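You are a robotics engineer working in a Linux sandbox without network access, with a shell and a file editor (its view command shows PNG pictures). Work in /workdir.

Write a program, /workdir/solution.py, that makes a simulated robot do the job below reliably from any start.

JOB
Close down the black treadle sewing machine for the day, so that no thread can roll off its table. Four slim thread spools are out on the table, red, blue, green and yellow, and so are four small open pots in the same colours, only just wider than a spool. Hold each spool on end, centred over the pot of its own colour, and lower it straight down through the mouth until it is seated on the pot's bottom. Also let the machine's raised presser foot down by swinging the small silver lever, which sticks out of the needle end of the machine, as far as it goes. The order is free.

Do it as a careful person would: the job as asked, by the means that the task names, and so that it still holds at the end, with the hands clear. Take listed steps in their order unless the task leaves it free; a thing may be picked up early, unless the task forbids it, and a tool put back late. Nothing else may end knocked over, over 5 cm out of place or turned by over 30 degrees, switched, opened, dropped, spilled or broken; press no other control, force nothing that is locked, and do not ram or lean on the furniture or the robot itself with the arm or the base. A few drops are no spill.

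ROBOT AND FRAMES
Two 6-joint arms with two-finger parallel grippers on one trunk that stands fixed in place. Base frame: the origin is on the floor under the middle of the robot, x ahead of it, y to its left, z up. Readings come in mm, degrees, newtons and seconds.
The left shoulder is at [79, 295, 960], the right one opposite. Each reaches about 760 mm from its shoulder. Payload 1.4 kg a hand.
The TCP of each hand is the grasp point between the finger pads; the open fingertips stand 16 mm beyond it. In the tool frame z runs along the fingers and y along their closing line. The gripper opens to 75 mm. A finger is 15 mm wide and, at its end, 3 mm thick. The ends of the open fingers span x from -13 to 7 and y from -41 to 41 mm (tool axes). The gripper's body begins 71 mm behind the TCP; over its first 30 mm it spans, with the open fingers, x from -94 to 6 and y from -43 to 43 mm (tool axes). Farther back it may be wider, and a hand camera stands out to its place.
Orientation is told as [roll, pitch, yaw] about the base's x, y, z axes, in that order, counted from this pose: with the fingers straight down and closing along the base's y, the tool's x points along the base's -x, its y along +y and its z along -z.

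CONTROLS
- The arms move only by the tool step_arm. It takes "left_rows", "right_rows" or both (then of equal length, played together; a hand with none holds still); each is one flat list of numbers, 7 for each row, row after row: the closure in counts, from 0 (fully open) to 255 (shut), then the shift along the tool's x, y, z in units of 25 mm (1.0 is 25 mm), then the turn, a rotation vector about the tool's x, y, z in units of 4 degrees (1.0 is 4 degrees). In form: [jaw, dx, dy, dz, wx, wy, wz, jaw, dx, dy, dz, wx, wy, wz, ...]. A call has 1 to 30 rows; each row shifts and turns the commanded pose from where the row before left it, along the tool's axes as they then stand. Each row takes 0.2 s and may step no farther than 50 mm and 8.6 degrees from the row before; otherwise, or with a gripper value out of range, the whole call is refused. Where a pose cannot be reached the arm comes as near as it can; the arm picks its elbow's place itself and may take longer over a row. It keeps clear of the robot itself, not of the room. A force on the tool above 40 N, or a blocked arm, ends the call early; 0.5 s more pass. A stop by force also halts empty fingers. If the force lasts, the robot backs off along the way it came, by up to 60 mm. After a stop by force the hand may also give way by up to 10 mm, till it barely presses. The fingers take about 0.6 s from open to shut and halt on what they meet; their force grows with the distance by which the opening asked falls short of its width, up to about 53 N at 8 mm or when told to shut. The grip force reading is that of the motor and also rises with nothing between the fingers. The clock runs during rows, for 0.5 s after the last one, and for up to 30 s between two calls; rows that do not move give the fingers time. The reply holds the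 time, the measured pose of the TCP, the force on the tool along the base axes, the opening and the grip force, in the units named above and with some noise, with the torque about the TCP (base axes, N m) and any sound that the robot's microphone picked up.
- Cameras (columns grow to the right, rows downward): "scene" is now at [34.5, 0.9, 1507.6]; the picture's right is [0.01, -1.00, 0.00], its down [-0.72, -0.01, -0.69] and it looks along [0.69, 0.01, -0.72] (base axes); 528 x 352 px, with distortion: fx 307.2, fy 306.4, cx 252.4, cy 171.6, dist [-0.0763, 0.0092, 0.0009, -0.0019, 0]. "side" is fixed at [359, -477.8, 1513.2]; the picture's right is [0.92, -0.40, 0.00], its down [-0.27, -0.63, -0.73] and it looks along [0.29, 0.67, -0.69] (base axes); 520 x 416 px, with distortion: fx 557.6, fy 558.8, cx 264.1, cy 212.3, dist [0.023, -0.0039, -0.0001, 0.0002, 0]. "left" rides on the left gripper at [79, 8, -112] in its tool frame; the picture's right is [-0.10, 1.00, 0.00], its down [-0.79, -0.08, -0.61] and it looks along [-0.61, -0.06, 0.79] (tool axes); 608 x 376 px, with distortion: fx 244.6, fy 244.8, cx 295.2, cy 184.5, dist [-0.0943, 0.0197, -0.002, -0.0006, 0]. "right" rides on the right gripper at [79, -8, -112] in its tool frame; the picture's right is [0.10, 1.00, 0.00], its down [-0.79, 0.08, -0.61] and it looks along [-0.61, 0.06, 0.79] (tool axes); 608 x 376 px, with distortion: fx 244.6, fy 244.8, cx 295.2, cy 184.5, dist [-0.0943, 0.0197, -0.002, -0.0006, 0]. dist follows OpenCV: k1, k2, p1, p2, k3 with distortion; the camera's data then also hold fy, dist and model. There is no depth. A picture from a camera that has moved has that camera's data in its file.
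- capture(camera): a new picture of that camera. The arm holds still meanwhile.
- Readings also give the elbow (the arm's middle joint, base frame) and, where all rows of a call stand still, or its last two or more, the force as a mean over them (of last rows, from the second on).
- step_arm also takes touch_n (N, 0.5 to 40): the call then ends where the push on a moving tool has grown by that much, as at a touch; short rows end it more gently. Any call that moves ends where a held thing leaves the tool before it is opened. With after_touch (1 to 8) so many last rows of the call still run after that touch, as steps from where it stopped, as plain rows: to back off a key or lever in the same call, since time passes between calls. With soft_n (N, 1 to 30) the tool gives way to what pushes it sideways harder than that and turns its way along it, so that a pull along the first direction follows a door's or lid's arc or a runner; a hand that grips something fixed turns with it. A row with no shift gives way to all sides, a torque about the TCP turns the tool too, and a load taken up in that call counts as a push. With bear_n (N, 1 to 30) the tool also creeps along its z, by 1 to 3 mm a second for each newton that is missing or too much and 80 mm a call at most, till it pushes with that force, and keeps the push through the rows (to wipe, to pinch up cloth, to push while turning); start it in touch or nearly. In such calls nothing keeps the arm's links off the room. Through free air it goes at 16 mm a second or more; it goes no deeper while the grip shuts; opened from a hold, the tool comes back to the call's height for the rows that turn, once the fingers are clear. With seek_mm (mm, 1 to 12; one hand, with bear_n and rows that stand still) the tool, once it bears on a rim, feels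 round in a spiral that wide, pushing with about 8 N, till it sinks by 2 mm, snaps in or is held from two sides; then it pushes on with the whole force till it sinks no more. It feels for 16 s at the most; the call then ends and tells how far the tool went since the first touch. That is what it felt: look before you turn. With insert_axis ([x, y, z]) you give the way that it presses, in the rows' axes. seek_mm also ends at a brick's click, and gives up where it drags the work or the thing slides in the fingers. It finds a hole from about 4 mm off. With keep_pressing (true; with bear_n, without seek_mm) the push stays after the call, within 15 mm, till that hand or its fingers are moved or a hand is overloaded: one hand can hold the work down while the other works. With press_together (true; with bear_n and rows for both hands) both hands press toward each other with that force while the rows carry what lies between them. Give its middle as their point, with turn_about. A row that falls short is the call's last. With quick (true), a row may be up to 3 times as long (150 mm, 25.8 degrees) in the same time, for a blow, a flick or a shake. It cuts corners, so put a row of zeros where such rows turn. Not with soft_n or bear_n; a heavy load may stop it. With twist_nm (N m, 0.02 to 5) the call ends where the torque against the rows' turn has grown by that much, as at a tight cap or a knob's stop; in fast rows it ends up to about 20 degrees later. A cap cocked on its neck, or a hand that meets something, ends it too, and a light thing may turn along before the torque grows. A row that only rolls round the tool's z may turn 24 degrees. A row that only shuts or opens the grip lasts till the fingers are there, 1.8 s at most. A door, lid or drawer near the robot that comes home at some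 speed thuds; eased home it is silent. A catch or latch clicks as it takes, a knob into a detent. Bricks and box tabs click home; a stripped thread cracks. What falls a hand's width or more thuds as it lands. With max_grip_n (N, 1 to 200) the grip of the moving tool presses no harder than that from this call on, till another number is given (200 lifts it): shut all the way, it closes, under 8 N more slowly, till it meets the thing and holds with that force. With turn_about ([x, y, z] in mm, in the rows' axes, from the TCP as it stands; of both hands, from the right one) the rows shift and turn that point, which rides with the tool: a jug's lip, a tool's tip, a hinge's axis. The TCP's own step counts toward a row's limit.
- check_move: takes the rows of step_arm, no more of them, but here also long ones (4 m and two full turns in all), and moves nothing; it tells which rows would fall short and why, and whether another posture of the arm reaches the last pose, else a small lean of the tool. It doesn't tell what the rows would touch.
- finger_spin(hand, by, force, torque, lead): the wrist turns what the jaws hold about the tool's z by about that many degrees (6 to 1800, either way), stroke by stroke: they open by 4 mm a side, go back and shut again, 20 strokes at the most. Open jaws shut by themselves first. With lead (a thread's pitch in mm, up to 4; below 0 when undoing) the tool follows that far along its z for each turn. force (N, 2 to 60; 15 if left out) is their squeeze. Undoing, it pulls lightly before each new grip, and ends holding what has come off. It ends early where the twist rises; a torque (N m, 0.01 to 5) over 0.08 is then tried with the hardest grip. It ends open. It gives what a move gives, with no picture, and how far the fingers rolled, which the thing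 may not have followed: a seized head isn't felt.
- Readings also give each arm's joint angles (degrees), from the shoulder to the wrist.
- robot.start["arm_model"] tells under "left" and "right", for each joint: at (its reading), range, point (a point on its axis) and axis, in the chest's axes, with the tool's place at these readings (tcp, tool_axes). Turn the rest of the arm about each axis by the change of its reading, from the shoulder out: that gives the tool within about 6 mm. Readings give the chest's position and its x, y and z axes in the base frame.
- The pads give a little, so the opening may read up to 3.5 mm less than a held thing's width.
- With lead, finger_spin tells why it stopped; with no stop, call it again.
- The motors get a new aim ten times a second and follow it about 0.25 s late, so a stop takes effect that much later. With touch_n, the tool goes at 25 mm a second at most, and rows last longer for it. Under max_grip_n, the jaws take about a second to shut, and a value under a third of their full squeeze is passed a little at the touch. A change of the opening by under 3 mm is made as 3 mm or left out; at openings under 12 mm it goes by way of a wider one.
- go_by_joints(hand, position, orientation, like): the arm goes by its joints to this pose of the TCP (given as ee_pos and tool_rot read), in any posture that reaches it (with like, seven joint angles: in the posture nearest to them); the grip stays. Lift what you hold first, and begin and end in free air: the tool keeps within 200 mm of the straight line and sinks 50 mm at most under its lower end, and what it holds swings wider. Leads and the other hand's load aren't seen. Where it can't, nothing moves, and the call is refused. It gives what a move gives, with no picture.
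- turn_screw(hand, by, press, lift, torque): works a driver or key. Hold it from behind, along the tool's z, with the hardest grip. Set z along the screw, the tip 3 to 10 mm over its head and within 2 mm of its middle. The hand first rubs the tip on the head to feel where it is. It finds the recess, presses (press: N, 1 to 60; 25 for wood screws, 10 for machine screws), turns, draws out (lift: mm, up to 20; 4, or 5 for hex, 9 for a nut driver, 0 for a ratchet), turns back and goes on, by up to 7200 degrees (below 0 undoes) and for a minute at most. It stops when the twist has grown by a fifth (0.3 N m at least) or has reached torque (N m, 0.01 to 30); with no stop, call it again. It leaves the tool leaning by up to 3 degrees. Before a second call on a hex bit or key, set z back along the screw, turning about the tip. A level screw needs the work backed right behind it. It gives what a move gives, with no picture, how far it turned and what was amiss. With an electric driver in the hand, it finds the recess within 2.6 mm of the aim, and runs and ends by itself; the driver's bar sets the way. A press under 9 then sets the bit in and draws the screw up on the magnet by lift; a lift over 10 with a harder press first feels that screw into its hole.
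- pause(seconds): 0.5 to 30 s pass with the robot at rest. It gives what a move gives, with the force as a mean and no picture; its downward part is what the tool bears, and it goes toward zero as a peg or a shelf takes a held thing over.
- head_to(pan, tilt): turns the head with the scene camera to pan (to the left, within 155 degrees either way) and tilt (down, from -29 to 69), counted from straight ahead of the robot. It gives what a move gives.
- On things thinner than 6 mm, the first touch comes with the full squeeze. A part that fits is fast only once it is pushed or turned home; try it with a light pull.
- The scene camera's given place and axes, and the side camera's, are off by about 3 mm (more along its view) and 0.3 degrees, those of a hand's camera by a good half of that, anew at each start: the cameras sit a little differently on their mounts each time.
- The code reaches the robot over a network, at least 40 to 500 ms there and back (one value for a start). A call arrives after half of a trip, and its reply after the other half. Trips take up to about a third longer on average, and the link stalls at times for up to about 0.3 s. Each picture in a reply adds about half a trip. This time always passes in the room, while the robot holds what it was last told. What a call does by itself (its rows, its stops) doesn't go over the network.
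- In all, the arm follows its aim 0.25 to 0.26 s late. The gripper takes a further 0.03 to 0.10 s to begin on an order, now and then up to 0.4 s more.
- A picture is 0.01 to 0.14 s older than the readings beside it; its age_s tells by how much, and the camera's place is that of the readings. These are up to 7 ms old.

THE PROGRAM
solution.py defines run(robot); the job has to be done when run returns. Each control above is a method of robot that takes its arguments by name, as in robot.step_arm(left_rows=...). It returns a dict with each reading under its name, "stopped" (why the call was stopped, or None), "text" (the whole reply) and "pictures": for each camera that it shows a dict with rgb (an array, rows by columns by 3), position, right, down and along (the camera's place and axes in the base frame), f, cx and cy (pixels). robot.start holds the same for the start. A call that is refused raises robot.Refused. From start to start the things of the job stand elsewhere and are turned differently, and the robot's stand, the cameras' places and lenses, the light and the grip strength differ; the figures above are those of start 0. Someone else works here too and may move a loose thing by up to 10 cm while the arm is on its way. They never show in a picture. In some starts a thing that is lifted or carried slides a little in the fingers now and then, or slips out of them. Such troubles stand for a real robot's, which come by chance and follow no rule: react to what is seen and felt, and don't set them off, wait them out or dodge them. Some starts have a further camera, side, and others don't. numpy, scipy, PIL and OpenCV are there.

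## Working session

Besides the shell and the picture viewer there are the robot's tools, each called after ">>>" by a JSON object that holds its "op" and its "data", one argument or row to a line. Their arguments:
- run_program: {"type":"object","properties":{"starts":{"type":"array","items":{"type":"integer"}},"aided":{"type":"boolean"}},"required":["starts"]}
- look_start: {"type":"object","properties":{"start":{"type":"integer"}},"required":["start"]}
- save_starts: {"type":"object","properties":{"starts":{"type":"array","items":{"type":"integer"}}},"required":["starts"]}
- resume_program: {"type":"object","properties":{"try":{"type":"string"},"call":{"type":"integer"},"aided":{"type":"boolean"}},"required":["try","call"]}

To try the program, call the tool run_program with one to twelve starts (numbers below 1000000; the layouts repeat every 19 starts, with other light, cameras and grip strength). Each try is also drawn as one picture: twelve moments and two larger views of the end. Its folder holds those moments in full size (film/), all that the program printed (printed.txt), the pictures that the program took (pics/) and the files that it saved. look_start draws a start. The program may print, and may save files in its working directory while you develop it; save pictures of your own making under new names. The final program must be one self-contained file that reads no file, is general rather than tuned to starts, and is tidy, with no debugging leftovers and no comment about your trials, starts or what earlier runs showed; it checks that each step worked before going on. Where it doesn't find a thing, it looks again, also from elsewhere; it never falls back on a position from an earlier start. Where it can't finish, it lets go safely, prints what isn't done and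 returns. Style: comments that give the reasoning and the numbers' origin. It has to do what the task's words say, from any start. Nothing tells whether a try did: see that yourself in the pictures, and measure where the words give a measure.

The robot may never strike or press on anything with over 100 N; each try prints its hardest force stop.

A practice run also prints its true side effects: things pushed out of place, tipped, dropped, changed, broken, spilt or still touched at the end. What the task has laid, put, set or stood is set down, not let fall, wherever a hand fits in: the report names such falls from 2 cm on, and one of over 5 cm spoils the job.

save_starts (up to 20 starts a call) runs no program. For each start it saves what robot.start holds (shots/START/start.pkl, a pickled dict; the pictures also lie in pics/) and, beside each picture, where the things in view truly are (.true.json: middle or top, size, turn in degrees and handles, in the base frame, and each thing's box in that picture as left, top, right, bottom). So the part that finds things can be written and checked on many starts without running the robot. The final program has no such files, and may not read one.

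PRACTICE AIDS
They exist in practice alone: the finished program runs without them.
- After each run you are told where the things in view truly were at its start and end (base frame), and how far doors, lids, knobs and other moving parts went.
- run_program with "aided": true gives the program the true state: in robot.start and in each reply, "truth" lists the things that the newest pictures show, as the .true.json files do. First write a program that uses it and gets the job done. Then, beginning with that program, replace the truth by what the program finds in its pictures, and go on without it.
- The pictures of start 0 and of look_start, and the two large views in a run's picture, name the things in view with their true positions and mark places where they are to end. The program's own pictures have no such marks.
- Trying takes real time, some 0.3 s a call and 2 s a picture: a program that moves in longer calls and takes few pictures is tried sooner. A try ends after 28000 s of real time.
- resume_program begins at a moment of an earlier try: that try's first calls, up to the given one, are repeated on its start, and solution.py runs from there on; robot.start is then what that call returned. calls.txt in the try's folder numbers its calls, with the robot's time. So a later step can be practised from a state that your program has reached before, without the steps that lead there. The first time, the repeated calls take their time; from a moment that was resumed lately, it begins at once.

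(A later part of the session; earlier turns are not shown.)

```bash
cd /workdir; cat src/c_picture.py src/d_world.py
```

```text
# ---------------------------------------------------------------------------- pictures
def picture_pose(data):
    u, _, vt = np.linalg.svd(np.array([data["right"], data["down"], data["along"]], float).T)
    return frame(data["position"], u @ vt)


def ring_points(rings):
    angles = np.linspace(0, 2 * np.pi, 24, endpoint=False)
    return np.array([[r * np.cos(a), r * np.sin(a), h] for r, h in rings for a in angles])


def probes(radius, heights, arcs):
    """Points on the edge of a round thing's colour as a camera sees it. A row holds the point
    (to the side, to the back, along the axis) and the edge's normal (to the side, upward)."""
    return np.array([[s * radius, 0, h, s, 0] for s in (-1, 1) for h in heights]
                    + [[r * np.cos(a), back * r * np.sin(a), h, up * back * np.cos(a), up * np.sin(a)]
                       for r, h, back, up in arcs for a in np.radians([50, 77, 103, 130])])


SHAPES = {kind: ring_points(rings) for kind, rings in RINGS.items()}
# At its top a spool's colour ends before the pale tube, a pot's behind the mouth.
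PROBES = {"spool": probes(12.2, (9, 17, 25, 33, 41), ((11, 5, -1, -1), (6.5, 53.5, -1, 1))),
          "pot": probes(16.2, (8, 15, 22, 29, 36), ((15.5, 2, -1, -1), (16.4, 38, 1, 1)))}


class Picture:
    """One picture with its lens, and maps of how well each pixel has each colour."""

    def __init__(self, data):
        self.data, self.pose = data, picture_pose(data)
        rgb = np.asarray(data["rgb"], np.float32)
        self.height, self.width = rgb.shape[:2]
        self.rgb = cv2.GaussianBlur(rgb, (0, 0), 0.7)
        self.logs = np.log(self.rgb + 8)
        # Log ratios of red and of blue to green hardly change with light and shade.
        self.hue = self.logs[..., [0, 2]] - self.logs[..., [1]]
        self.maps = {}

    def cast(self, points):
        """The camera's colour cast, from points of the bare table; None if too few show."""
        pixels = self.project(points)[None]
        pale = self.sample(self.logs, pixels)[0].min(axis=1) > 4.3
        if pale.sum() >= 40:
            return np.median(self.sample(self.hue, pixels)[0][pale], axis=0) - TABLE_HUE
        return None

    def balance(self, cast):
        """The limits lie between the cream table, the greys and the things' palest faces."""
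        a, b = np.moveaxis(self.hue - np.float32(cast), 2, 0)
        self.maps = {
            "red": ramp(a, 0.2, 0.4) * ramp(a + b, 0.02, 0.2),
            "blue": ramp(b - a, 0.08, 0.25) * ramp(b, 0.01, 0.1),
            "green": ramp(-a, 0.03, 0.14) * ramp(-b, -0.13, -0.04),
            "yellow": ramp(-b, 0.3, 0.46) * ramp(-a, -0.42, -0.3) * ramp(a, -0.12, -0.02),
            "dark": -self.logs.mean(axis=2),
        }

    def project(self, points):
        """Pixels of points in the camera's frame; those far outside the view go to (-99, -99)."""
        z = np.maximum(points[..., 2], 1.0)
        x, y = points[..., 0] / z, points[..., 1] / z
        r2 = x * x + y * y
        k1, k2, p1, p2, k3 = self.data.get("dist", np.zeros(5))
        gain = 1 + r2 * (k1 + r2 * (k2 + r2 * k3))
        u = self.data["f"] * (x * gain + 2 * p1 * x * y + p2 * (r2 + 2 * x * x)) + self.data["cx"]
        v = (self.data.get("fy", self.data["f"])
             * (y * gain + p1 * (r2 + 2 * y * y) + 2 * p2 * x * y) + self.data["cy"])
        return np.where((r2 < 9)[..., None], np.stack([u, v], -1), -99.0)

    @staticmethod
    def sample(image, pixels, smooth=cv2.INTER_LINEAR):
        """Values at an array (rows, columns, 2) of pixels; zero outside the picture."""
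        return cv2.remap(image, pixels.astype(np.float32), None, smooth)

    def cover(self, points):
        """Mask of the convex hull of points in the camera's frame."""
        mask = np.zeros((self.height, self.width), np.uint8)
        pixels = self.project(points)
        pixels = pixels[pixels[:, 0] != -99]
        if len(pixels) > 2:
            cv2.fillConvexPoly(mask, cv2.convexHull(pixels.round().astype(np.int32)), 1)
        return mask

    def outline(self, pose, kind):
        """Points along the silhouette of a round thing, in its frame, and their normals."""
        points = SHAPES[kind]
        pixels = self.project(apply(pose, points))
        if (pixels[:, 0] == -99).any():
            return np.zeros((0, 3)), np.zeros((0, 2))
        hull = cv2.convexHull(pixels.astype(np.float32), returnPoints=False)[:, 0]
        sides = pixels[np.roll(hull, -1)] - pixels[hull]
        ends = np.r_[0, np.cumsum(np.linalg.norm(sides, axis=1) + 1e-9)]
        along = np.linspace(0, ends[-1], min(120, int(ends[-1] / 1.5) + 1), endpoint=False)
        k = np.searchsorted(ends, along, "right") - 1
        part = ((along - ends[k]) / (ends[k + 1] - ends[k]))[:, None]
        return (points[hull[k]] * (1 - part) + points[np.roll(hull, -1)[k]] * part,
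                unit(sides[k, ::-1] * [1, -1]))

    def curve(self, pose, points, tangents, outward):
        """Normals in the picture of a fixed edge, given by points in the thing's frame."""
        pixels = self.project(apply(pose, points))
        normals = unit(self.project(apply(pose, points + tangents)) - pixels)[:, ::-1] * [1, -1]
        away = self.project(apply(pose, points + outward)) - pixels
        return points, normals * np.sign((normals * away).sum(axis=1))[:, None]

    def edges(self, colour, pixels, normals, reach):
        """Offset along each normal of the sharp edge where the colour ends; nan for none."""
        t = np.arange(-reach - 6, reach + 6.01, 0.5)
        lines = pixels[:, None] + t[None, :, None] * normals[:, None]
        rgb = self.sample(self.rgb, lines, cv2.INTER_CUBIC)
        member = self.sample(self.maps[colour], lines)
        k = np.arange(12, len(t) - 12)
        # A glossy side pales towards its rim, so the colour is sought up to 6 px inside.
        drop = np.clip(np.max([member[:, k - j] for j in (3, 6, 9, 12)], axis=0)
                       - np.mean([member[:, k + j] for j in (3, 4, 5, 6)], axis=0), 0, 1)
        slope = np.zeros(member.shape)
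        slope[:, 1:-1] = np.linalg.norm(rgb[:, 2:] - rgb[:, :-2], axis=2)
        peak = (slope[:, k] >= slope[:, k - 1]) & (slope[:, k] > slope[:, k + 1])
        sharp = np.clip(slope[:, k] - (slope[:, k - 4] + slope[:, k + 4]) / 2, 0, None)
        score = (drop * np.sqrt(sharp) * peak * (slope[:, k] > 4) * (drop > 0.35)
                 * np.exp(-(t[k] / reach) ** 2))
        row, best = np.arange(len(pixels)), k[score.argmax(axis=1)]
        a, b, c = (slope[row, best + j] for j in (-1, 0, 1))
        offset = t[best] + 0.25 * (a - c) / np.minimum(a - 2 * b + c, -1e-6)
        return np.where(score.max(axis=1) > 0, offset, np.nan)

    def match(self, kind, colour, feet, axes, clear):
        """For many guesses of a thing's foot and axis in the camera's frame: by how much more
        the colour lies just inside the silhouette than just outside (1 at best), and the share
        of the silhouette that is in clear view."""
        table = PROBES[kind]
        view = feet + axes * table[:, 2].mean()
        pixel = np.linalg.norm(view, axis=1)[:, None, None] / self.data["f"]
        side = unit(np.cross(axes, view))
        up = unit(np.cross(view, side))
        back = np.cross(side, axes) * np.sign((np.cross(side, axes) * up).sum(axis=1))[:, None]
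        points = feet[:, None] + table[:, :3] @ np.stack([side, back, axes], 1)
        normals = table[:, 3:] @ np.stack([side, up], 1)
        # Blur against the pale table eats into the colour, so the inner margin is the wider.
        inside = self.project(points - normals * np.maximum(2.4, 2.4 * pixel))
        outside = self.project(points + normals * np.maximum(2.0, 1.2 * pixel))
        shown = self.sample(clear, inside) * self.sample(clear, outside)
        gain = self.sample(self.maps[colour], inside) - self.sample(self.maps[colour], outside)
        return (gain * shown).sum(axis=1) / (shown.sum(axis=1) + 2), shown.mean(axis=1)

    def overhead(self, camera, image, xs, ys, z):
        """The image laid out on the level plane at height z, with x along its rows."""
        x, y = np.meshgrid(xs, ys)
        points = np.stack([x, y, np.full(x.shape, z)], -1)
        return self.sample(image, self.project(apply(inverse(camera), points)))


# ---------------------------------------------------------------------------- the estimate
class Thing:
    """A spool, a pot or the machine. Its pose is anchor, then six entries of the state;
    the anchor is in the base frame, or in the camera's frame of the arm that holds it."""

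    def __init__(self, kind, colour, first):
        self.kind, self.colour, self.state = kind, colour, np.arange(first, first + 6)
        self.anchor, self.holder, self.seated = None, None, False
        self.name = "machine" if kind == "machine" else f"{colour} {kind}"


class World:
    """Kalman filter over the errors of the robot's readings and the poses of the things."""

    # Standard deviations, from comparing the joint readings with poses fitted to pictures.
    OFFSET = np.array([0.7, 0.7, 0.7, 1.5, 2.5, 3.0])     # each joint's steady error
    PLAY = np.array([0.1, 0.15, 0.15, 0.3, 0.35, 0.35])   # its backlash and flex,
    PLAY_TRAVEL = np.array([2, 8, 8, 8, 2, 2.0])          # renewed over this much travel
    MOUNT = np.array([2, 2, 2, 0.4, 0.4, 0.4])
    HEAD = np.array([2.5, 2.5, 4, 0.3, 0.3, 0.3])
    STANDING = np.array([1, 1, 0, 0, 0, 0.0])

    def __init__(self, robot, arms):
        self.robot, self.arms = robot, arms
        self.head = np.arange(6)
        self.errors = {"left": np.arange(6, 24).reshape(3, 6),    # offset, play, mount
                       "right": np.arange(24, 42).reshape(3, 6)}
        self.spools = {c: Thing("spool", c, 42 + 6 * k) for k, c in enumerate(COLOURS)}
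        self.pots = {c: Thing("pot", c, 66 + 6 * k) for k, c in enumerate(COLOURS)}
        self.machine = Thing("machine", "dark", 90)
        self.jar = None
        arm = np.r_[self.OFFSET, self.PLAY, self.MOUNT]
        self.x = np.zeros(96)
        self.P = np.diag(np.r_[self.HEAD, arm, arm, np.zeros(54)] ** 2)
        self.last_q = {side: arm.q for side, arm in arms.items()}
        self.random = np.random.default_rng(0)
        self.casts = dict.fromkeys(("scene", *arms), (0, 0))
        self.picture = None

    @property
    def things(self):
        return [t for t in (*self.spools.values(), *self.pots.values()) if t.anchor is not None]

    # ---- poses under a state
    def camera(self, name, x=None):
        x = self.x if x is None else x
        if name == "scene":
            return self.picture.pose @ twist(x[self.head])
        arm, (offset, play, mount) = self.arms[name], x[self.errors[name]]
        return arm.fk(arm.q + offset + play) @ arm.mount @ twist(mount)

    def tool(self, arm):
        """Where the TCP truly is: the fingers are taken to sit rigidly before the camera."""
        return self.camera(arm.side) @ inverse(arm.mount)

    def joints_for(self, arm, pose):
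        """The joint readings at which the TCP truly has this pose."""
        offset, play, mount = self.x[self.errors[arm.side]]
        return arm.ik(pose @ arm.mount @ inverse(arm.mount @ twist(mount))) - offset - play

    def tool_at(self, arm, q):
        offset, play, mount = self.x[self.errors[arm.side]]
        return arm.fk(q + offset + play) @ arm.mount @ twist(mount) @ inverse(arm.mount)

    def pose(self, thing, x=None):
        x = self.x if x is None else x
        pose = thing.anchor @ twist(x[thing.state])
        return self.camera(thing.holder, x) @ pose if thing.holder else pose

    def foot(self, thing):
        return self.pose(thing)[:3, 3]

    def on_table(self, points):
        """Which points lie over the open table before and beside the machine."""
        x, y, _ = apply(inverse(self.pose(self.machine)), points).T
        free = (y < BED_Y[0] - 5) | ((x < BED_X[0] - 5) & (y < 20))
        if self.jar is not None:
            free &= np.linalg.norm((points - self.jar)[:, :2], axis=1) > JAR_R
        return free & (abs(x) < 420) & (y > TABLE_FRONT + 4)

    # ---- changes of the state
    def place(self, thing, pose, spread, holder=None):
        """Start a thing's estimate afresh at this pose in the base frame."""
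        thing.holder = holder
        thing.anchor = inverse(self.camera(holder)) @ pose if holder else pose
        self.x[thing.state] = 0
        self.P[thing.state, :] = self.P[:, thing.state] = 0
        self.loosen(thing, spread)

    def loosen(self, thing, spread):
        self.P[thing.state, thing.state] += np.asarray(spread, float) ** 2

    def attach(self, thing, side):
        """Let a thing ride with a hand, keeping what is known of its pose. Its y axis is
        turned along the closing line, so that its ways of sliding are entries of the state."""
        self.follow_arms()
        pose = self.pose(thing)
        y = pose[:3, :3].T @ self.tool(self.arms[side])[:3, 1]
        spin = twist(np.r_[0, 0, 0, 0, 0, np.degrees(np.arctan2(-y[0], y[1]))])
        anchor = inverse(self.camera(side)) @ pose @ spin

        def in_hand(x):
            return untwist(inverse(self.camera(side, x) @ anchor) @ self.pose(thing, x) @ spin)

        change = np.eye(len(self.x))
        change[thing.state] = jacobian(in_hand, self.x, self.columns(side, [thing]))[1]
        self.P = change @ self.P @ change.T
        self.x[thing.state] = 0
        thing.anchor, thing.holder = anchor, side

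    def follow_arms(self):
        for side, arm in self.arms.items():
            keep = np.exp(-abs(arm.q - self.last_q[side]) / self.PLAY_TRAVEL)
            play = self.errors[side][1]
            self.x[play] *= keep
            self.P[play, :] *= keep[:, None]
            self.P[:, play] *= keep
            self.P[play, play] += (1 - keep ** 2) * self.PLAY ** 2
            self.last_q[side] = arm.q

    def columns(self, name, things):
        """The entries of the state that bear on this camera's view of these things."""
        sides = {name, *(t.holder for t in things)} & set(self.arms)
        parts = ([self.head] * (name == "scene") + [self.errors[s].ravel() for s in sides]
                 + [t.state for t in things])
        return [k for k in np.concatenate(parts) if self.P[k, k] > 0]

    # ---- looking
    def capture(self, name):
        self.name = name
        self.picture = Picture(self.robot.capture(camera=name)["pictures"][name])
        self.follow_arms()
        if self.machine.anchor is not None:
            cast = self.picture.cast(apply(self.seen_from(self.machine), BARE_TABLE))
            self.casts[name] = self.casts[name] if cast is None else cast
        self.picture.balance(self.casts[name])
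        self.blocked = np.zeros((self.picture.height, self.picture.width), np.uint8)
        for side, arm in self.arms.items():
            view = inverse(self.camera(name)) @ self.tool(arm)
            for part, points in hand_points(side, arm.opening).items():
                if side != name or part in ("finger", "other finger", "body"):
                    self.blocked |= self.picture.cover(apply(view, points))

    def seen_from(self, thing, x=None):
        return inverse(self.camera(self.name, x)) @ self.pose(thing, x)

    def clear_views(self, x):
        """For each thing, the pixels where neither a hand nor another thing spoils its edge."""
        poses = {t: self.seen_from(t, x) for t in self.things}
        covers = {t: self.picture.cover(apply(p, SHAPES[t.kind])) for t, p in poses.items()}
        far = {t: np.linalg.norm(apply(p, 25 * UP)) for t, p in poses.items()}
        views = {}
        for thing in (*self.spools.values(), *self.pots.values(), self.machine):
            hidden = self.blocked * (thing.holder != self.name)
            for other, cover in covers.items():
                if other is not thing and (far[other] < far.get(thing, np.inf)
                                           or other.colour == thing.colour):
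                    hidden = hidden | cover
            hidden = cv2.dilate(hidden.astype(np.uint8), np.ones((5, 5), np.uint8))
            hidden[:4], hidden[-4:], hidden[:, :4], hidden[:, -4:] = 1, 1, 1, 1
            views[thing] = 1 - hidden.astype(np.float32)
        return views

    def contours(self, thing, pose, clear):
        """The edges to look for: (map, points in the thing's frame, normals in the picture)."""
        picture, found = self.picture, []
        if thing.kind == "machine":  # the front and the left edge of the black bed
            for ends, along, out in (
                    ([[BED_X[0] + 5, BED_Y[0], 1], [230, BED_Y[0], 1]], [1, 0, 0], [0, -1, 0]),
                    ([[BED_X[0], BED_Y[0] + 5, 1], [BED_X[0], -10, 1]], [0, 1, 0], [-1, 0, 0])):
                found.append(("dark", *picture.curve(pose, np.linspace(*ends, 40), along, out)))
        else:
            found.append((thing.colour, *picture.outline(pose, thing.kind)))
        eye = inverse(pose)[:3, 3]
        if thing.kind == "spool":  # the pale tube breaks the coloured outline
            clear = clear * (1 - cv2.dilate(picture.cover(apply(pose, SHAPES["core"])),
                                            np.ones((3, 3), np.uint8)))
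        if thing.kind == "pot" and self.name != "scene" and eye[2] - POT_H > 0.2 * np.hypot(*eye[:2]):
            angles = np.arctan2(eye[1], eye[0]) + np.linspace(-1, 1, 20)  # the mouth's near edge
            out = np.stack([np.cos(angles), np.sin(angles), 0 * angles], 1)
            found.append(("dark", *picture.curve(pose, MOUTH_R * out + POT_H * UP,
                                                 np.cross(UP, out), out)))
        for colour, points, normals in found:
            if len(points):
                pixels = picture.project(apply(pose, points))
                shown = picture.sample(clear, pixels[None])[0] > 0.5
                if shown.sum() >= 5:
                    yield colour, points[shown], normals[shown], pixels[shown]

    def fit(self, things, x, reaches):
        """Iterated update by the things' edges, beginning at x. Returns the new state, its
        covariance, and for each thing in view the counts of edge points (fitting, sought)."""
        picture, views = self.picture, self.clear_views(x)
        for reach in reaches:
            H, gradient, counts = np.zeros(self.P.shape), np.zeros(len(x)), {}
            for thing in things:
                pose = self.seen_from(thing, x)
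                parts = [(points, normals, pixels, picture.edges(colour, pixels, normals, reach))
                         for colour, points, normals, pixels
                         in self.contours(thing, pose, views[thing])]
                if not parts:
                    continue
                points, normals, pixels, offsets = (np.concatenate(p) for p in zip(*parts))
                counts[thing] = (int((abs(offsets) < 1.5).sum()), len(offsets))
                if np.isfinite(offsets).sum() < max(5, 0.25 * len(offsets)):
                    continue
                weights = np.nan_to_num(1 / (1 + (offsets / (0.35 * reach)) ** 2)) / 0.8 ** 2
                by_pose = jacobian(lambda v: (picture.project(apply(pose @ twist(v), points))
                                              * normals).sum(axis=1), np.zeros(6), range(6))[1]
                by_state = jacobian(lambda y: untwist(inverse(pose) @ self.seen_from(thing, y)),
                                    x, self.columns(self.name, [thing]))[1]
                # Errors that a whole outline shares: a shift and a swelling by gloss and blur,
                # a width that depends on how its facets are turned, and a little of its size.
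                eye = inverse(pose)[:3, 3]
                radial = (by_pose[:, :2] * points[:, :2]).sum(axis=1)
                shared = np.column_stack([0.25 * normals, np.full(len(points), 0.3),
                                          0.015 * radial * (thing.kind != "machine"),
                                          0.003 * by_pose[:, :3] @ eye])
                weighted = shared * weights[:, None]
                W = np.diag(weights) - weighted @ np.linalg.solve(
                    shared.T @ weighted + np.eye(shared.shape[1]), weighted.T)
                H += by_state.T @ (by_pose.T @ W @ by_pose) @ by_state
                gradient += by_state.T @ (by_pose.T @ W @ np.nan_to_num(offsets))
            P = np.linalg.solve(np.eye(len(x)) + self.P @ H, self.P)
            x = self.x + P @ (H @ (x - self.x) + gradient)
        return x, (P + P.T) / 2, counts

    def aim(self, things):
        """The state whose hand camera lays the things best over their colours: a random search
        within the camera's uncertainty, for where that is too wide for the search for edges."""
        camera = self.camera(self.name)
        _, J = jacobian(lambda x: untwist(inverse(camera) @ self.camera(self.name, x)),
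                        self.x, self.columns(self.name, []))
        spread = J @ self.P @ J.T
        root, best = np.linalg.cholesky(spread), np.zeros(6)
        if np.trace(spread[3:, 3:]) < 1.5 ** 2:
            return self.x
        whole = np.ones((self.picture.height, self.picture.width), np.float32)
        for width, count in ((1.3, 3000), (0.4, 600), (0.15, 400)):
            guesses = best + width * self.random.standard_normal((count, 6))
            guesses[0] = best
            moves = np.array([inverse(twist(root @ g)) for g in guesses])
            total = -0.02 * (guesses ** 2).sum(axis=1)
            for thing in things:
                poses = moves @ self.seen_from(thing)
                total += self.picture.match(thing.kind, thing.colour, poses[:, :3, 3],
                                            poses[:, :3, 2], whole)[0]
            best = guesses[total.argmax()]
        return self.x + self.P @ J.T @ np.linalg.solve(spread, root @ best)

    def best_of(self, thing, poses, clear, x=None):
        """Scores of guesses at a thing's pose in the base frame."""
        poses = inverse(self.camera(self.name, x)) @ poses
        score, shown = self.picture.match(thing.kind, thing.colour, poses[:, :3, 3],
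                                          poses[:, :3, 2], clear)
        return score * (shown > 0.3)

    @staticmethod
    def grid(centre, half, step):
        """Upright poses on a square grid round a point."""
        ticks = np.arange(-half, half + step / 2, step)
        poses = np.tile(frame(centre), (len(ticks) ** 2, 1, 1))
        poses[:, :2, 3] += list(itertools.product(ticks, ticks))
        return poses

    def refit(self, thing, x, pose, spread):
        """Fit one thing alone from this pose, with the camera as x has it, and change nothing.
        Returns the share of its edge points that fit, and its pose."""
        kept = self.x, self.P, thing.anchor
        self.x, self.P = x.copy(), np.zeros(self.P.shape)
        self.place(thing, pose, spread, thing.holder)
        fitted, _, counts = self.fit([thing], self.x, (8, 5, 3, 2))
        pose, (good, sought) = self.pose(thing, fitted), counts.get(thing, (0, 0))
        self.x, self.P, thing.anchor = kept
        return good / max(sought, 25), pose

    def recheck(self, thing, x, clear, share):
        """Do a thing's edges fit plainly better somewhere else? Then start it afresh there."""
        pose = self.pose(thing, x)
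        if thing.holder:  # it may slide along itself, or swing about the grip near its top
            grip = frame((SPOOL_H - 10) * UP)
            guesses = np.array([pose @ grip @ twist([ahead, 0, up, 0, swing, 0]) @ inverse(grip)
                                for ahead in (-6, -3, 0, 3, 6) for up in range(-16, 9, 2)
                                for swing in range(-24, 25, 4)])
            spread = [2.5, 1, 3, 1.5, 5, 0]
        else:
            guesses = self.grid(pose[:3, 3], 120 if share < 0.45 else 21, 3)
            guesses = guesses[self.on_table(guesses[:, :3, 3]) | (share >= 0.45)]
            spread = 5 * self.STANDING
        scores = self.best_of(thing, np.r_[[pose], guesses], clear, x)[1:]
        starts = [pose] + [guesses[k] for k in np.argsort(scores)[-1:] if scores[k] > 0.5]
        better, best = max((self.refit(thing, x, start, spread) for start in starts),
                           key=lambda fit: fit[0])
        if better < max(0.65, share + 0.15):
            return False
        if thing.holder:
            best = self.camera(thing.holder) @ inverse(self.camera(thing.holder, x)) @ best
        self.place(thing, best, spread, thing.holder)
        x[thing.state] = 0
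        return True

    def look(self, name):
        """Take a picture and correct the estimate. Returns the things that were seen and those
        that were in clear view but not there."""
        self.capture(name)
        for thing in self.things:  # a held spool may creep; the rest only sway on their facets
            self.loosen(thing, [0.1, 0.05, 0.4, 0.1, 0.4, 0] if thing.holder
                        else 0.05 * self.STANDING)
        standing = [t for t in self.things if not t.holder]
        x = self.x if name == "scene" else self.aim(standing)
        things = self.things + [self.machine] * (self.machine.anchor is not None)
        x, P, counts = self.fit(things, x, (9, 6, 4, 2.5, 2))
        views = self.clear_views(x)
        self.moved = [t for t, (good, sought) in counts.items()
                      if t is not self.machine and not t.seated and sought >= 18
                      and good < 0.8 * sought and self.recheck(t, x, views[t], good / sought)]
        if self.moved:
            x, P, counts = self.fit(things, x, (7, 5, 3.5, 2.5, 2))
        seen = {t for t, (good, sought) in counts.items() if good >= max(8, 0.45 * sought)}
        missing = {t for t, (good, sought) in counts.items() if sought >= 25 and good < 0.3 * sought}
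        if missing:  # stray edges near a thing that is not there must not bend the estimate
            x, P, _ = self.fit([t for t in things if t not in missing], x, (4, 2.5, 2))
        self.x, self.P, self.counts = x, P, counts
        return seen, missing
```

```bash
cd /workdir; cat src/e_survey.py src/f_plan.py
```

```text
# ---------------------------------------------------------------------------- the survey
def find_machine(world):
    """Pose of the machine in the head's picture, or None: a black bed edged with two rows of
    gold diamonds, with pale table before it and at its needle end."""
    picture, step = world.picture, 4.0
    xs, ys = np.arange(100, 1500, step), np.arange(-900, 900, step)
    light = -picture.maps["dark"] + np.percentile(picture.maps["dark"], 10)
    gold = picture.maps["yellow"]
    black, pale = ramp(-light, 0.6, 1.1) * (1 - gold), ramp(light, -0.8, -0.4)
    layers = [picture.overhead(world.camera("scene"), layer.astype(np.float32), xs, ys,
                               TABLE + BED_H) for layer in (black, pale, gold)]
    half = 400
    x, y = np.meshgrid(*[np.arange(-half, half + 1, step)] * 2)
    best = (0.0, None)
    for yaw in range(-180, 1, 3):  # its front faces the robot
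        axes = turn([0, 0, yaw])
        u, w = x * axes[0, 0] + y * axes[1, 0], x * axes[0, 1] + y * axes[1, 1]

        def patch(us, ws):
            inside = ((u > us[0]) & (u < us[1]) & (w > ws[0]) & (w < ws[1])).astype(np.float32)
            return inside / inside.sum()

        rows = sum(patch((-15, 335), (row - 4, row + 4)) for row in GOLD_ROWS_Y)
        beside = sum(patch((-15, 335), (row - 18, row - 10)) for row in GOLD_ROWS_Y)
        inner = patch((BED_X[0], 0), (-95, 0)) + patch((0, 330), (-95, -60))
        outer = (patch((BED_X[0] - 25, BED_X[0] - 3), (BED_Y[0], -20))
                 + patch((BED_X[0], 240), (BED_Y[0] - 22, BED_Y[0] - 3)))
        score = sum(cv2.matchTemplate(layer, model, cv2.TM_CCORR) for layer, model
                    in zip(layers, ((inner - outer) / 4, (outer - inner) / 4, (rows - beside) / 2)))
        row, column = np.unravel_index(score.argmax(), score.shape)
        if score.max() > best[0]:
            best = (score.max(), frame([xs[column] + half, ys[row] + half, TABLE], axes))
    return best[1] if best[0] > 0.82 else None


def find_jar(world):
    """Foot of the tall clear jar, or None. It shows by its mouth, a thin bright ring."""
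    picture, step = world.picture, 2.0
    xs, ys = np.arange(200, 1200, step), np.arange(-750, 750, step)
    light = picture.overhead(world.camera("scene"), -picture.maps["dark"], xs, ys, TABLE + JAR_H)
    light = cv2.GaussianBlur(light, (0, 0), 0.8)
    votes = np.zeros(light.shape, np.float32)
    angles = np.linspace(0, 2 * np.pi, 32, endpoint=False)
    for angle in angles:
        def at(radius):
            move = np.float32([[1, 0, -radius * np.cos(angle) / step],
                               [0, 1, -radius * np.sin(angle) / step]])
            return cv2.warpAffine(light, move, light.shape[::-1])
        votes += ramp(at(JAR_MOUTH_R) - np.maximum(at(JAR_MOUTH_R - 8), at(JAR_MOUTH_R + 8)),
                      0, 0.1) / len(angles)
    row, column = np.unravel_index(votes.argmax(), votes.shape)
    return np.array([xs[column], ys[row], TABLE]) if votes.max() > 0.45 else None


def find_standing(world, thing):
    """Score and pose of the likeliest place of a spool or pot that stands on the table.
    The things themselves score 0.6 to 0.9, look-alikes under 0.5."""
    picture, view = world.picture, inverse(world.camera(world.name))

    def at(name, feet, height):
        pixels = picture.project(apply(view, feet + height * UP))
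        return np.concatenate([picture.sample(picture.maps[name], part[None])[0]
                               for part in np.array_split(pixels, 10)])

    poses = world.grid([620, 0, TABLE], 440, 2.5)
    poses = poses[world.on_table(poses[:, :3, 3])]
    poses = poses[at(thing.colour, poses[:, :3, 3], 22) > 0.3][:30000]
    if world.jar is not None:  # it holds coloured thread, which seems to stand behind it
        eye = inverse(view)[:3, 3]
        rays, jar = (poses[:, :3, 3] - eye)[:, :2], (world.jar - eye)[:2]
        nearest = np.clip(rays @ jar / (rays ** 2).sum(axis=1), 0, 1)[:, None] * rays
        poses = poses[np.linalg.norm(nearest - jar, axis=1) > JAR_R]
    if len(poses) < 10:
        return 0, None
    scores = world.best_of(thing, poses, world.clear_views(world.x)[thing])
    # From above, a spool shows an even side and its pale tube, a pot its dark inside.
    wall, upper, mouth, top = (at("dark", poses[:, :3, 3], h) for h in (2, 28, POT_H, SPOOL_H))
    if thing.kind == "spool":
        likeness = ramp(upper - top, 0, 0.35) * ramp(wall - upper, -0.45, -0.15)
    else:
        likeness = ramp(mouth - wall, -0.35, 0)
    scores = scores * (0.3 + 0.7 * likeness)
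    return scores.max(), poses[scores.argmax()]


def find_things(world):
    """Find in the newest picture what has no place yet. A pot may pass for its spool and the
    other way round, so both orders of finding them are tried."""
    for colour in COLOURS:
        wanted = [t for t in (world.pots[colour], world.spools[colour]) if t.anchor is None]
        tried = []
        for order in itertools.permutations(wanted):
            found = []
            for thing in order:
                score, pose = find_standing(world, thing)
                if score > 0.52:
                    world.place(thing, pose, 0)
                    found.append((score, thing, pose))
            tried.append(found)
            for thing in order:
                thing.anchor = None
        for _, thing, pose in max(tried, key=lambda found: sum(f[0] for f in found)):
            world.place(thing, pose, 7 * World.STANDING)


# ---------------------------------------------------------------------------- planning
OPEN = 44.0        # jaws round a spool: 10 mm to spare on each side
GRIP_DEPTH = 18.0  # a seated spool stands 22 mm out of its pot; the fingers take 18 of them
PITCHES = (30, 35, 40, 45, 50, 55, 60, 64)  # raised fingers reach farther, but lower the camera


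def holding(foot, yaw, pitch):
    """Pose of the TCP that has an upright spool, standing on this point, by its top."""
    axes = hand_axes(yaw, pitch)
    ahead = unit(axes[:, 2] * [1, 1, 0])
    # The pads touch the spool along a line, which is longest near their lowest corner.
    corner = foot + (SPOOL_H - GRIP_DEPTH) * UP + ahead * np.interp(pitch, (30, 60), (1, 4))
    return frame(corner - axes @ [7, 0, 16], axes)


def bearing(start, end):
    return np.degrees(np.arctan2(end[1] - start[1], end[0] - start[0]))


def hull(arm, opening=None):
    return np.vstack(list(hand_points(arm.side, opening or arm.opening).values()))


def column_gap(points, foot, radius, height):
    """Least distance of points from an upright cylinder; negative inside it."""
    out = np.linalg.norm(points[:, :2] - foot[:2], axis=1) - radius
    up = points[:, 2] - foot[2] - height
    return np.where((out > 0) & (up > 0), np.hypot(out, up), np.maximum(out, up)).min()


def thing_gap(world, points, thing):
    size = (SPOOL_R, SPOOL_H) if thing.kind == "spool" else (POT_R, POT_H)
    return column_gap(points, world.foot(thing), *size)


def fixed_gap(world, points, boxes=MACHINE_BOXES):
    """Least distance of points from the table, the machine and the jar."""
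    local = apply(inverse(world.pose(world.machine)), points)[:, None]
    beyond = np.maximum(boxes[:, 0] - local, local - boxes[:, 1])
    gaps = [points[:, 2].min() - TABLE, np.linalg.norm(beyond.clip(0), axis=2).min()]
    if world.jar is not None:
        gaps.append(column_gap(points, world.jar, JAR_R, JAR_H))
    return min(gaps)


def gap(world, points, but=(), boxes=MACHINE_BOXES):
    return min([fixed_gap(world, points, boxes)]
               + [thing_gap(world, points, t) for t in world.things
                  if t not in but and not t.holder])


def hand_gap(points, others):
    """Distance between two hands, less what lies between their points."""
    return np.linalg.norm(points[::3, None] - others[::3], axis=2).min() - 25


def sight_line(pose, arm, foot):
    return np.linspace(apply(pose, LENS[arm.side]), foot + 12 * UP, 16)[:-2]


def want(value, enough, scale):
    """Cost of falling short."""
    return (np.clip(enough - value, 0, None) / scale) ** 2


def stances(world, arm, thing):
    """The ways to hold a spool at this spool's or pot's place, as (pitch, yaw, cost, and the
    further cost that comes from each other spool, each pot, and each pot once it is filled)."""
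    foot, body, found = world.foot(thing), hull(arm, OPEN), []
    others = [(t, False, world.foot(t), *((SPOOL_R, SPOOL_H) if t.kind == "spool"
                                         else (POT_R, POT_H))) for t in world.things]
    others += [(t, True, world.foot(t), SPOOL_R, SPOOL_H + POT_FLOOR)
               for t in world.things if t.kind == "pot"]
    for pitch, aside in itertools.product(PITCHES, range(-48, 49, 6)):
        pose = holding(foot, bearing(arm.base, foot) + aside, pitch)
        slack = min(arm.slack(world.joints_for(arm, shifted(pose, h * UP))) for h in (0, 80))
        if slack < 1:
            continue
        points, line = apply(pose, body), sight_line(pose, arm, foot)
        room = fixed_gap(world, np.vstack([points, points + 45 * UP, points + 90 * UP]))
        cost = pitch / 10 + abs(aside) / 30 + want(slack, 10, 4) + crowding(room - 3)
        extra = {(t, filled): crowding(column_gap(points, *shape))
                 + min(2, want(column_gap(line, *shape), 12, 12))
                 for t, filled, *shape in others if t is not thing}
        found.append((pitch, bearing(arm.base, foot) + aside, cost, extra))
    return found


def crowding(room):
    return want(room, 22, 5) + 100 * (room < 3)


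def cheapest(world, options, colour, filled):
    """For each pitch the best of the stances, as (cost, yaw), once these colours are done."""
    best = {}
    for pitch, yaw, cost, extra in options:
        for (other, as_filled), more in extra.items():
            if other.kind == "spool":
                cost += more * (other.colour not in filled and other.colour != colour)
            else:
                cost += more * (not as_filled or other.colour in filled)
        best[pitch] = min(best.get(pitch, (np.inf,)), (cost, yaw))
    return best


def plan(world, colours):
    """Choose the order in which the hands have most room, and return its first step:
    (colour, arm, pitch, yaw at the spool, yaw at the pot). The pitch stays the same from the
    table to the pot, so that the spool stays upright."""
    options = {(t, arm): stances(world, arm, t) for c in colours
               for t in (world.spools[c], world.pots[c]) for arm in world.arms.values()}
    done = frozenset(c for c in COLOURS if world.spools[c].seated)

    @functools.cache
    def step(colour, filled):
        ways = [(1000, None)]
        for arm in world.arms.values():
            take, put = (cheapest(world, options[t, arm], colour, filled)
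                         for t in (world.spools[colour], world.pots[colour]))
            ways += [(take[p][0] + put[p][0], (colour, arm, p, take[p][1], put[p][1]))
                     for p in take if p in put]
        return min(ways, key=lambda way: way[0])

    order = min(itertools.permutations(colours), key=lambda order: sum(
        step(c, done | frozenset(order[:k]))[0] * (1 - 0.01 * k) for k, c in enumerate(order)))
    cost, first = step(order[0], done)
    if cost > 100:
        raise Trouble(f"no hand has the reach and the room for the {order[0]} spool and pot")
    return first


def lookout(world, arm, spots, busy):
    """Pose from which this hand's camera watches the spots across the view of the other hand,
    which works at the poses `busy`. A single camera tells distance poorly."""
    other = arm.partner
    work = np.vstack([apply(shifted(p, h * UP), hull(other, OPEN)) for p in busy for h in (0, 90)])
    body, middle, ways = hull(arm, 75), np.mean(spots, axis=0), []
    for away, aside, pitch, height in itertools.product(
            (280, 330, 390, 460), range(-45, 46, 15), (30, 45), (170, 230)):
        yaw = bearing(arm.base, middle) + aside
        axes = hand_axes(yaw, pitch)
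        lens = middle - away * unit(axes[:, 2] * [1, 1, 0]) + height * UP
        pose = frame(lens - axes @ LENS[arm.side], axes)
        if arm.slack(world.joints_for(arm, pose)) < 6:
            continue
        points = apply(pose, body)
        across = min(abs(np.cross(axes[:, 1], p[:3, 1])[2]) for p in busy)
        cost = (away / 100 + height / 150 + want(across, 1, 0.3)
                + crowding((gap(world, points) - 15) / 2) + crowding((hand_gap(points, work) - 40) / 3))
        for spot in spots:
            line = sight_line(pose, arm, spot)
            near = [t for t in world.things if np.linalg.norm((world.foot(t) - spot)[:2]) < 10]
            cost += min(3, want(gap(world, line + 10 * UP, near), 15, 8))
        ways.append((cost, pose))
    cost, pose = min(ways, key=lambda way: way[0], default=(np.inf, None))
    return pose if cost < 100 else None


def lever_axes(angle):
    """Along the lever and across it, the way it swings down, in the machine's frame."""
    c, s = np.cos(np.radians(angle)), np.sin(np.radians(angle))
    return np.array([0, -c, -s]), np.array([0, s, -c])


def pushing(world, body, axes, angle):
    """Pose with these tool axes at which the shut fingers touch the lever at this angle, and
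    by how much another part of the hand comes before the fingertips."""
    machine = world.pose(world.machine)
    local, (along, across) = machine[:3, :3].T @ axes, lever_axes(angle)
    # Fingers that come from the side reach across the paddle, so as not to slip off its edge.
    tip = PIVOT + PADDLE_R * along - PADDLE_HALF * across + [6 * local[0, 2], 0, 0]
    pose = frame(tip - 16 * local[:, 2], local)
    points = apply(pose, body) - PIVOT
    near = (abs(points[:, 0]) < 10) & (points @ along < 78) & (points @ along > -8)
    lead = np.max(points[near] @ across + PADDLE_HALF, initial=0)
    return machine @ shifted(pose, -lead * across), lead


def before_lever(pose):
    return shifted(pose, 25 * UP - 60 * unit(pose[:3, 2] * [1, 1, 0]))


def lever_stance(world):
    """The arm and the tool axes with the most reach and room for pushing the lever down."""
    spot, ways = apply(world.pose(world.machine), PIVOT), [(100, None, None)]
    for arm in world.arms.values():
        body = hull(arm, 1)
        for aside, pitch, roll in itertools.product(range(-50, 51, 10), range(35, 90, 8),
                                                    range(-90, 91, 30)):
            axes = hand_axes(bearing(arm.base, spot) + aside, pitch) @ turn([0, 0, roll])
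            last = pushing(world, body, axes, LEVER_DOWN + 3)
            if arm.slack(world.joints_for(arm, last[0])) < 0:
                continue
            poses, leads = zip(last, *(pushing(world, body, axes, angle) for angle in
                                       np.linspace(LEVER_UP - 14, LEVER_DOWN, 4)[:-1]))
            poses += (before_lever(poses[1]),)
            slack = min(arm.slack(world.joints_for(arm, pose)) for pose in poses)
            room = gap(world, np.vstack([apply(p, body) for p in poses]), boxes=MACHINE_BOXES[:-1])
            ways.append((crowding(room) + want(slack, 20, 6) + 100 * (slack < 0)
                         + (max(leads) / 8) ** 2 + abs(roll) / 90, arm, axes))
    _, arm, axes = min(ways, key=lambda way: way[0])
    if arm is None:
        raise Trouble("no hand has the reach and the room for the lever")
    return arm, axes


def eased(rows):
    """Shares of a way that start and end softly, for the soft joints would swing."""
    return (1 - np.cos(np.linspace(0, np.pi, int(1.6 * rows) + 3)[1:])) / 2


def joint_line(arm, start, end, pace):
    """Joint angles from start to end, at most `pace` mm or so a row."""
    change = untwist(inverse(arm.fk(start)) @ arm.fk(end))
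    rows = max(np.linalg.norm(change[:3]) / pace, abs(end - start).max() * 7 / pace)
    return list(start + eased(rows)[:, None] * (end - start))


def straight_line(world, arm, goal, pace):
    """Joint angles that take the TCP to a pose near by along a straight line."""
    here = world.tool(arm)
    shift, spin = goal[:3, 3] - here[:3, 3], untwist(inverse(here) @ goal)[3:]
    rows = max(np.linalg.norm(shift), 5 * np.linalg.norm(spin)) / pace
    return [world.joints_for(arm, frame(here[:3, 3] + t * shift, here[:3, :3] @ turn(t * spin)))
            for t in eased(rows)]


def route(world, arm, goal):
    """Joint angles that take the hand, and what it holds, to a pose: straight if that leaves
    room, else by way of places that are higher and nearer to the shoulder."""
    other = arm.partner
    body, beside, pace = hull(arm), apply(world.tool(other), hull(other)), 25
    for spool in world.spools.values():
        if spool.holder == arm.side:
            in_hand = inverse(world.tool(arm)) @ world.pose(spool)
            body, pace = np.vstack([body, apply(in_hand, SHAPES["spool"])]), 14

    def room(q):
        points = apply(world.tool_at(arm, q), body)
        return min(gap(world, points), hand_gap(points, beside))

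    def aloft(pose, back, height):
        ahead = unit(pose[:3, 2] * [1, 1, 0])
        return shifted(pose, max(0, height - pose[2, 3]) * UP - back * ahead)

    here, ways = world.tool(arm), []
    enough = min(30, room(arm.q) - 1, room(world.joints_for(arm, goal)) - 1)
    for steps in ([], [(0, 900)], [(0, 900), (100, 940)], [(60, 0), (160, 960)],
                  [(0, 900), (150, 960), (200, 1080)]):
        poses = [aloft(here, *s) for s in steps] + [aloft(goal, *s) for s in steps[::-1]] + [goal]
        knots = [arm.q] + [world.joints_for(arm, p) for p in poses]
        if min(arm.slack(q) for q in knots[1:]) > -3:
            path = sum((joint_line(arm, a, b, pace) for a, b in zip(knots, knots[1:])), [])
            ways.append((min(min(map(room, path)), enough), path))
            if ways[-1][0] == enough:
                break
    least, path = max(ways, key=lambda way: way[0], default=(-np.inf, None))
    if least < min(5, enough):
        raise Trouble(f"the {arm.side} hand has no free way")
    return path
```

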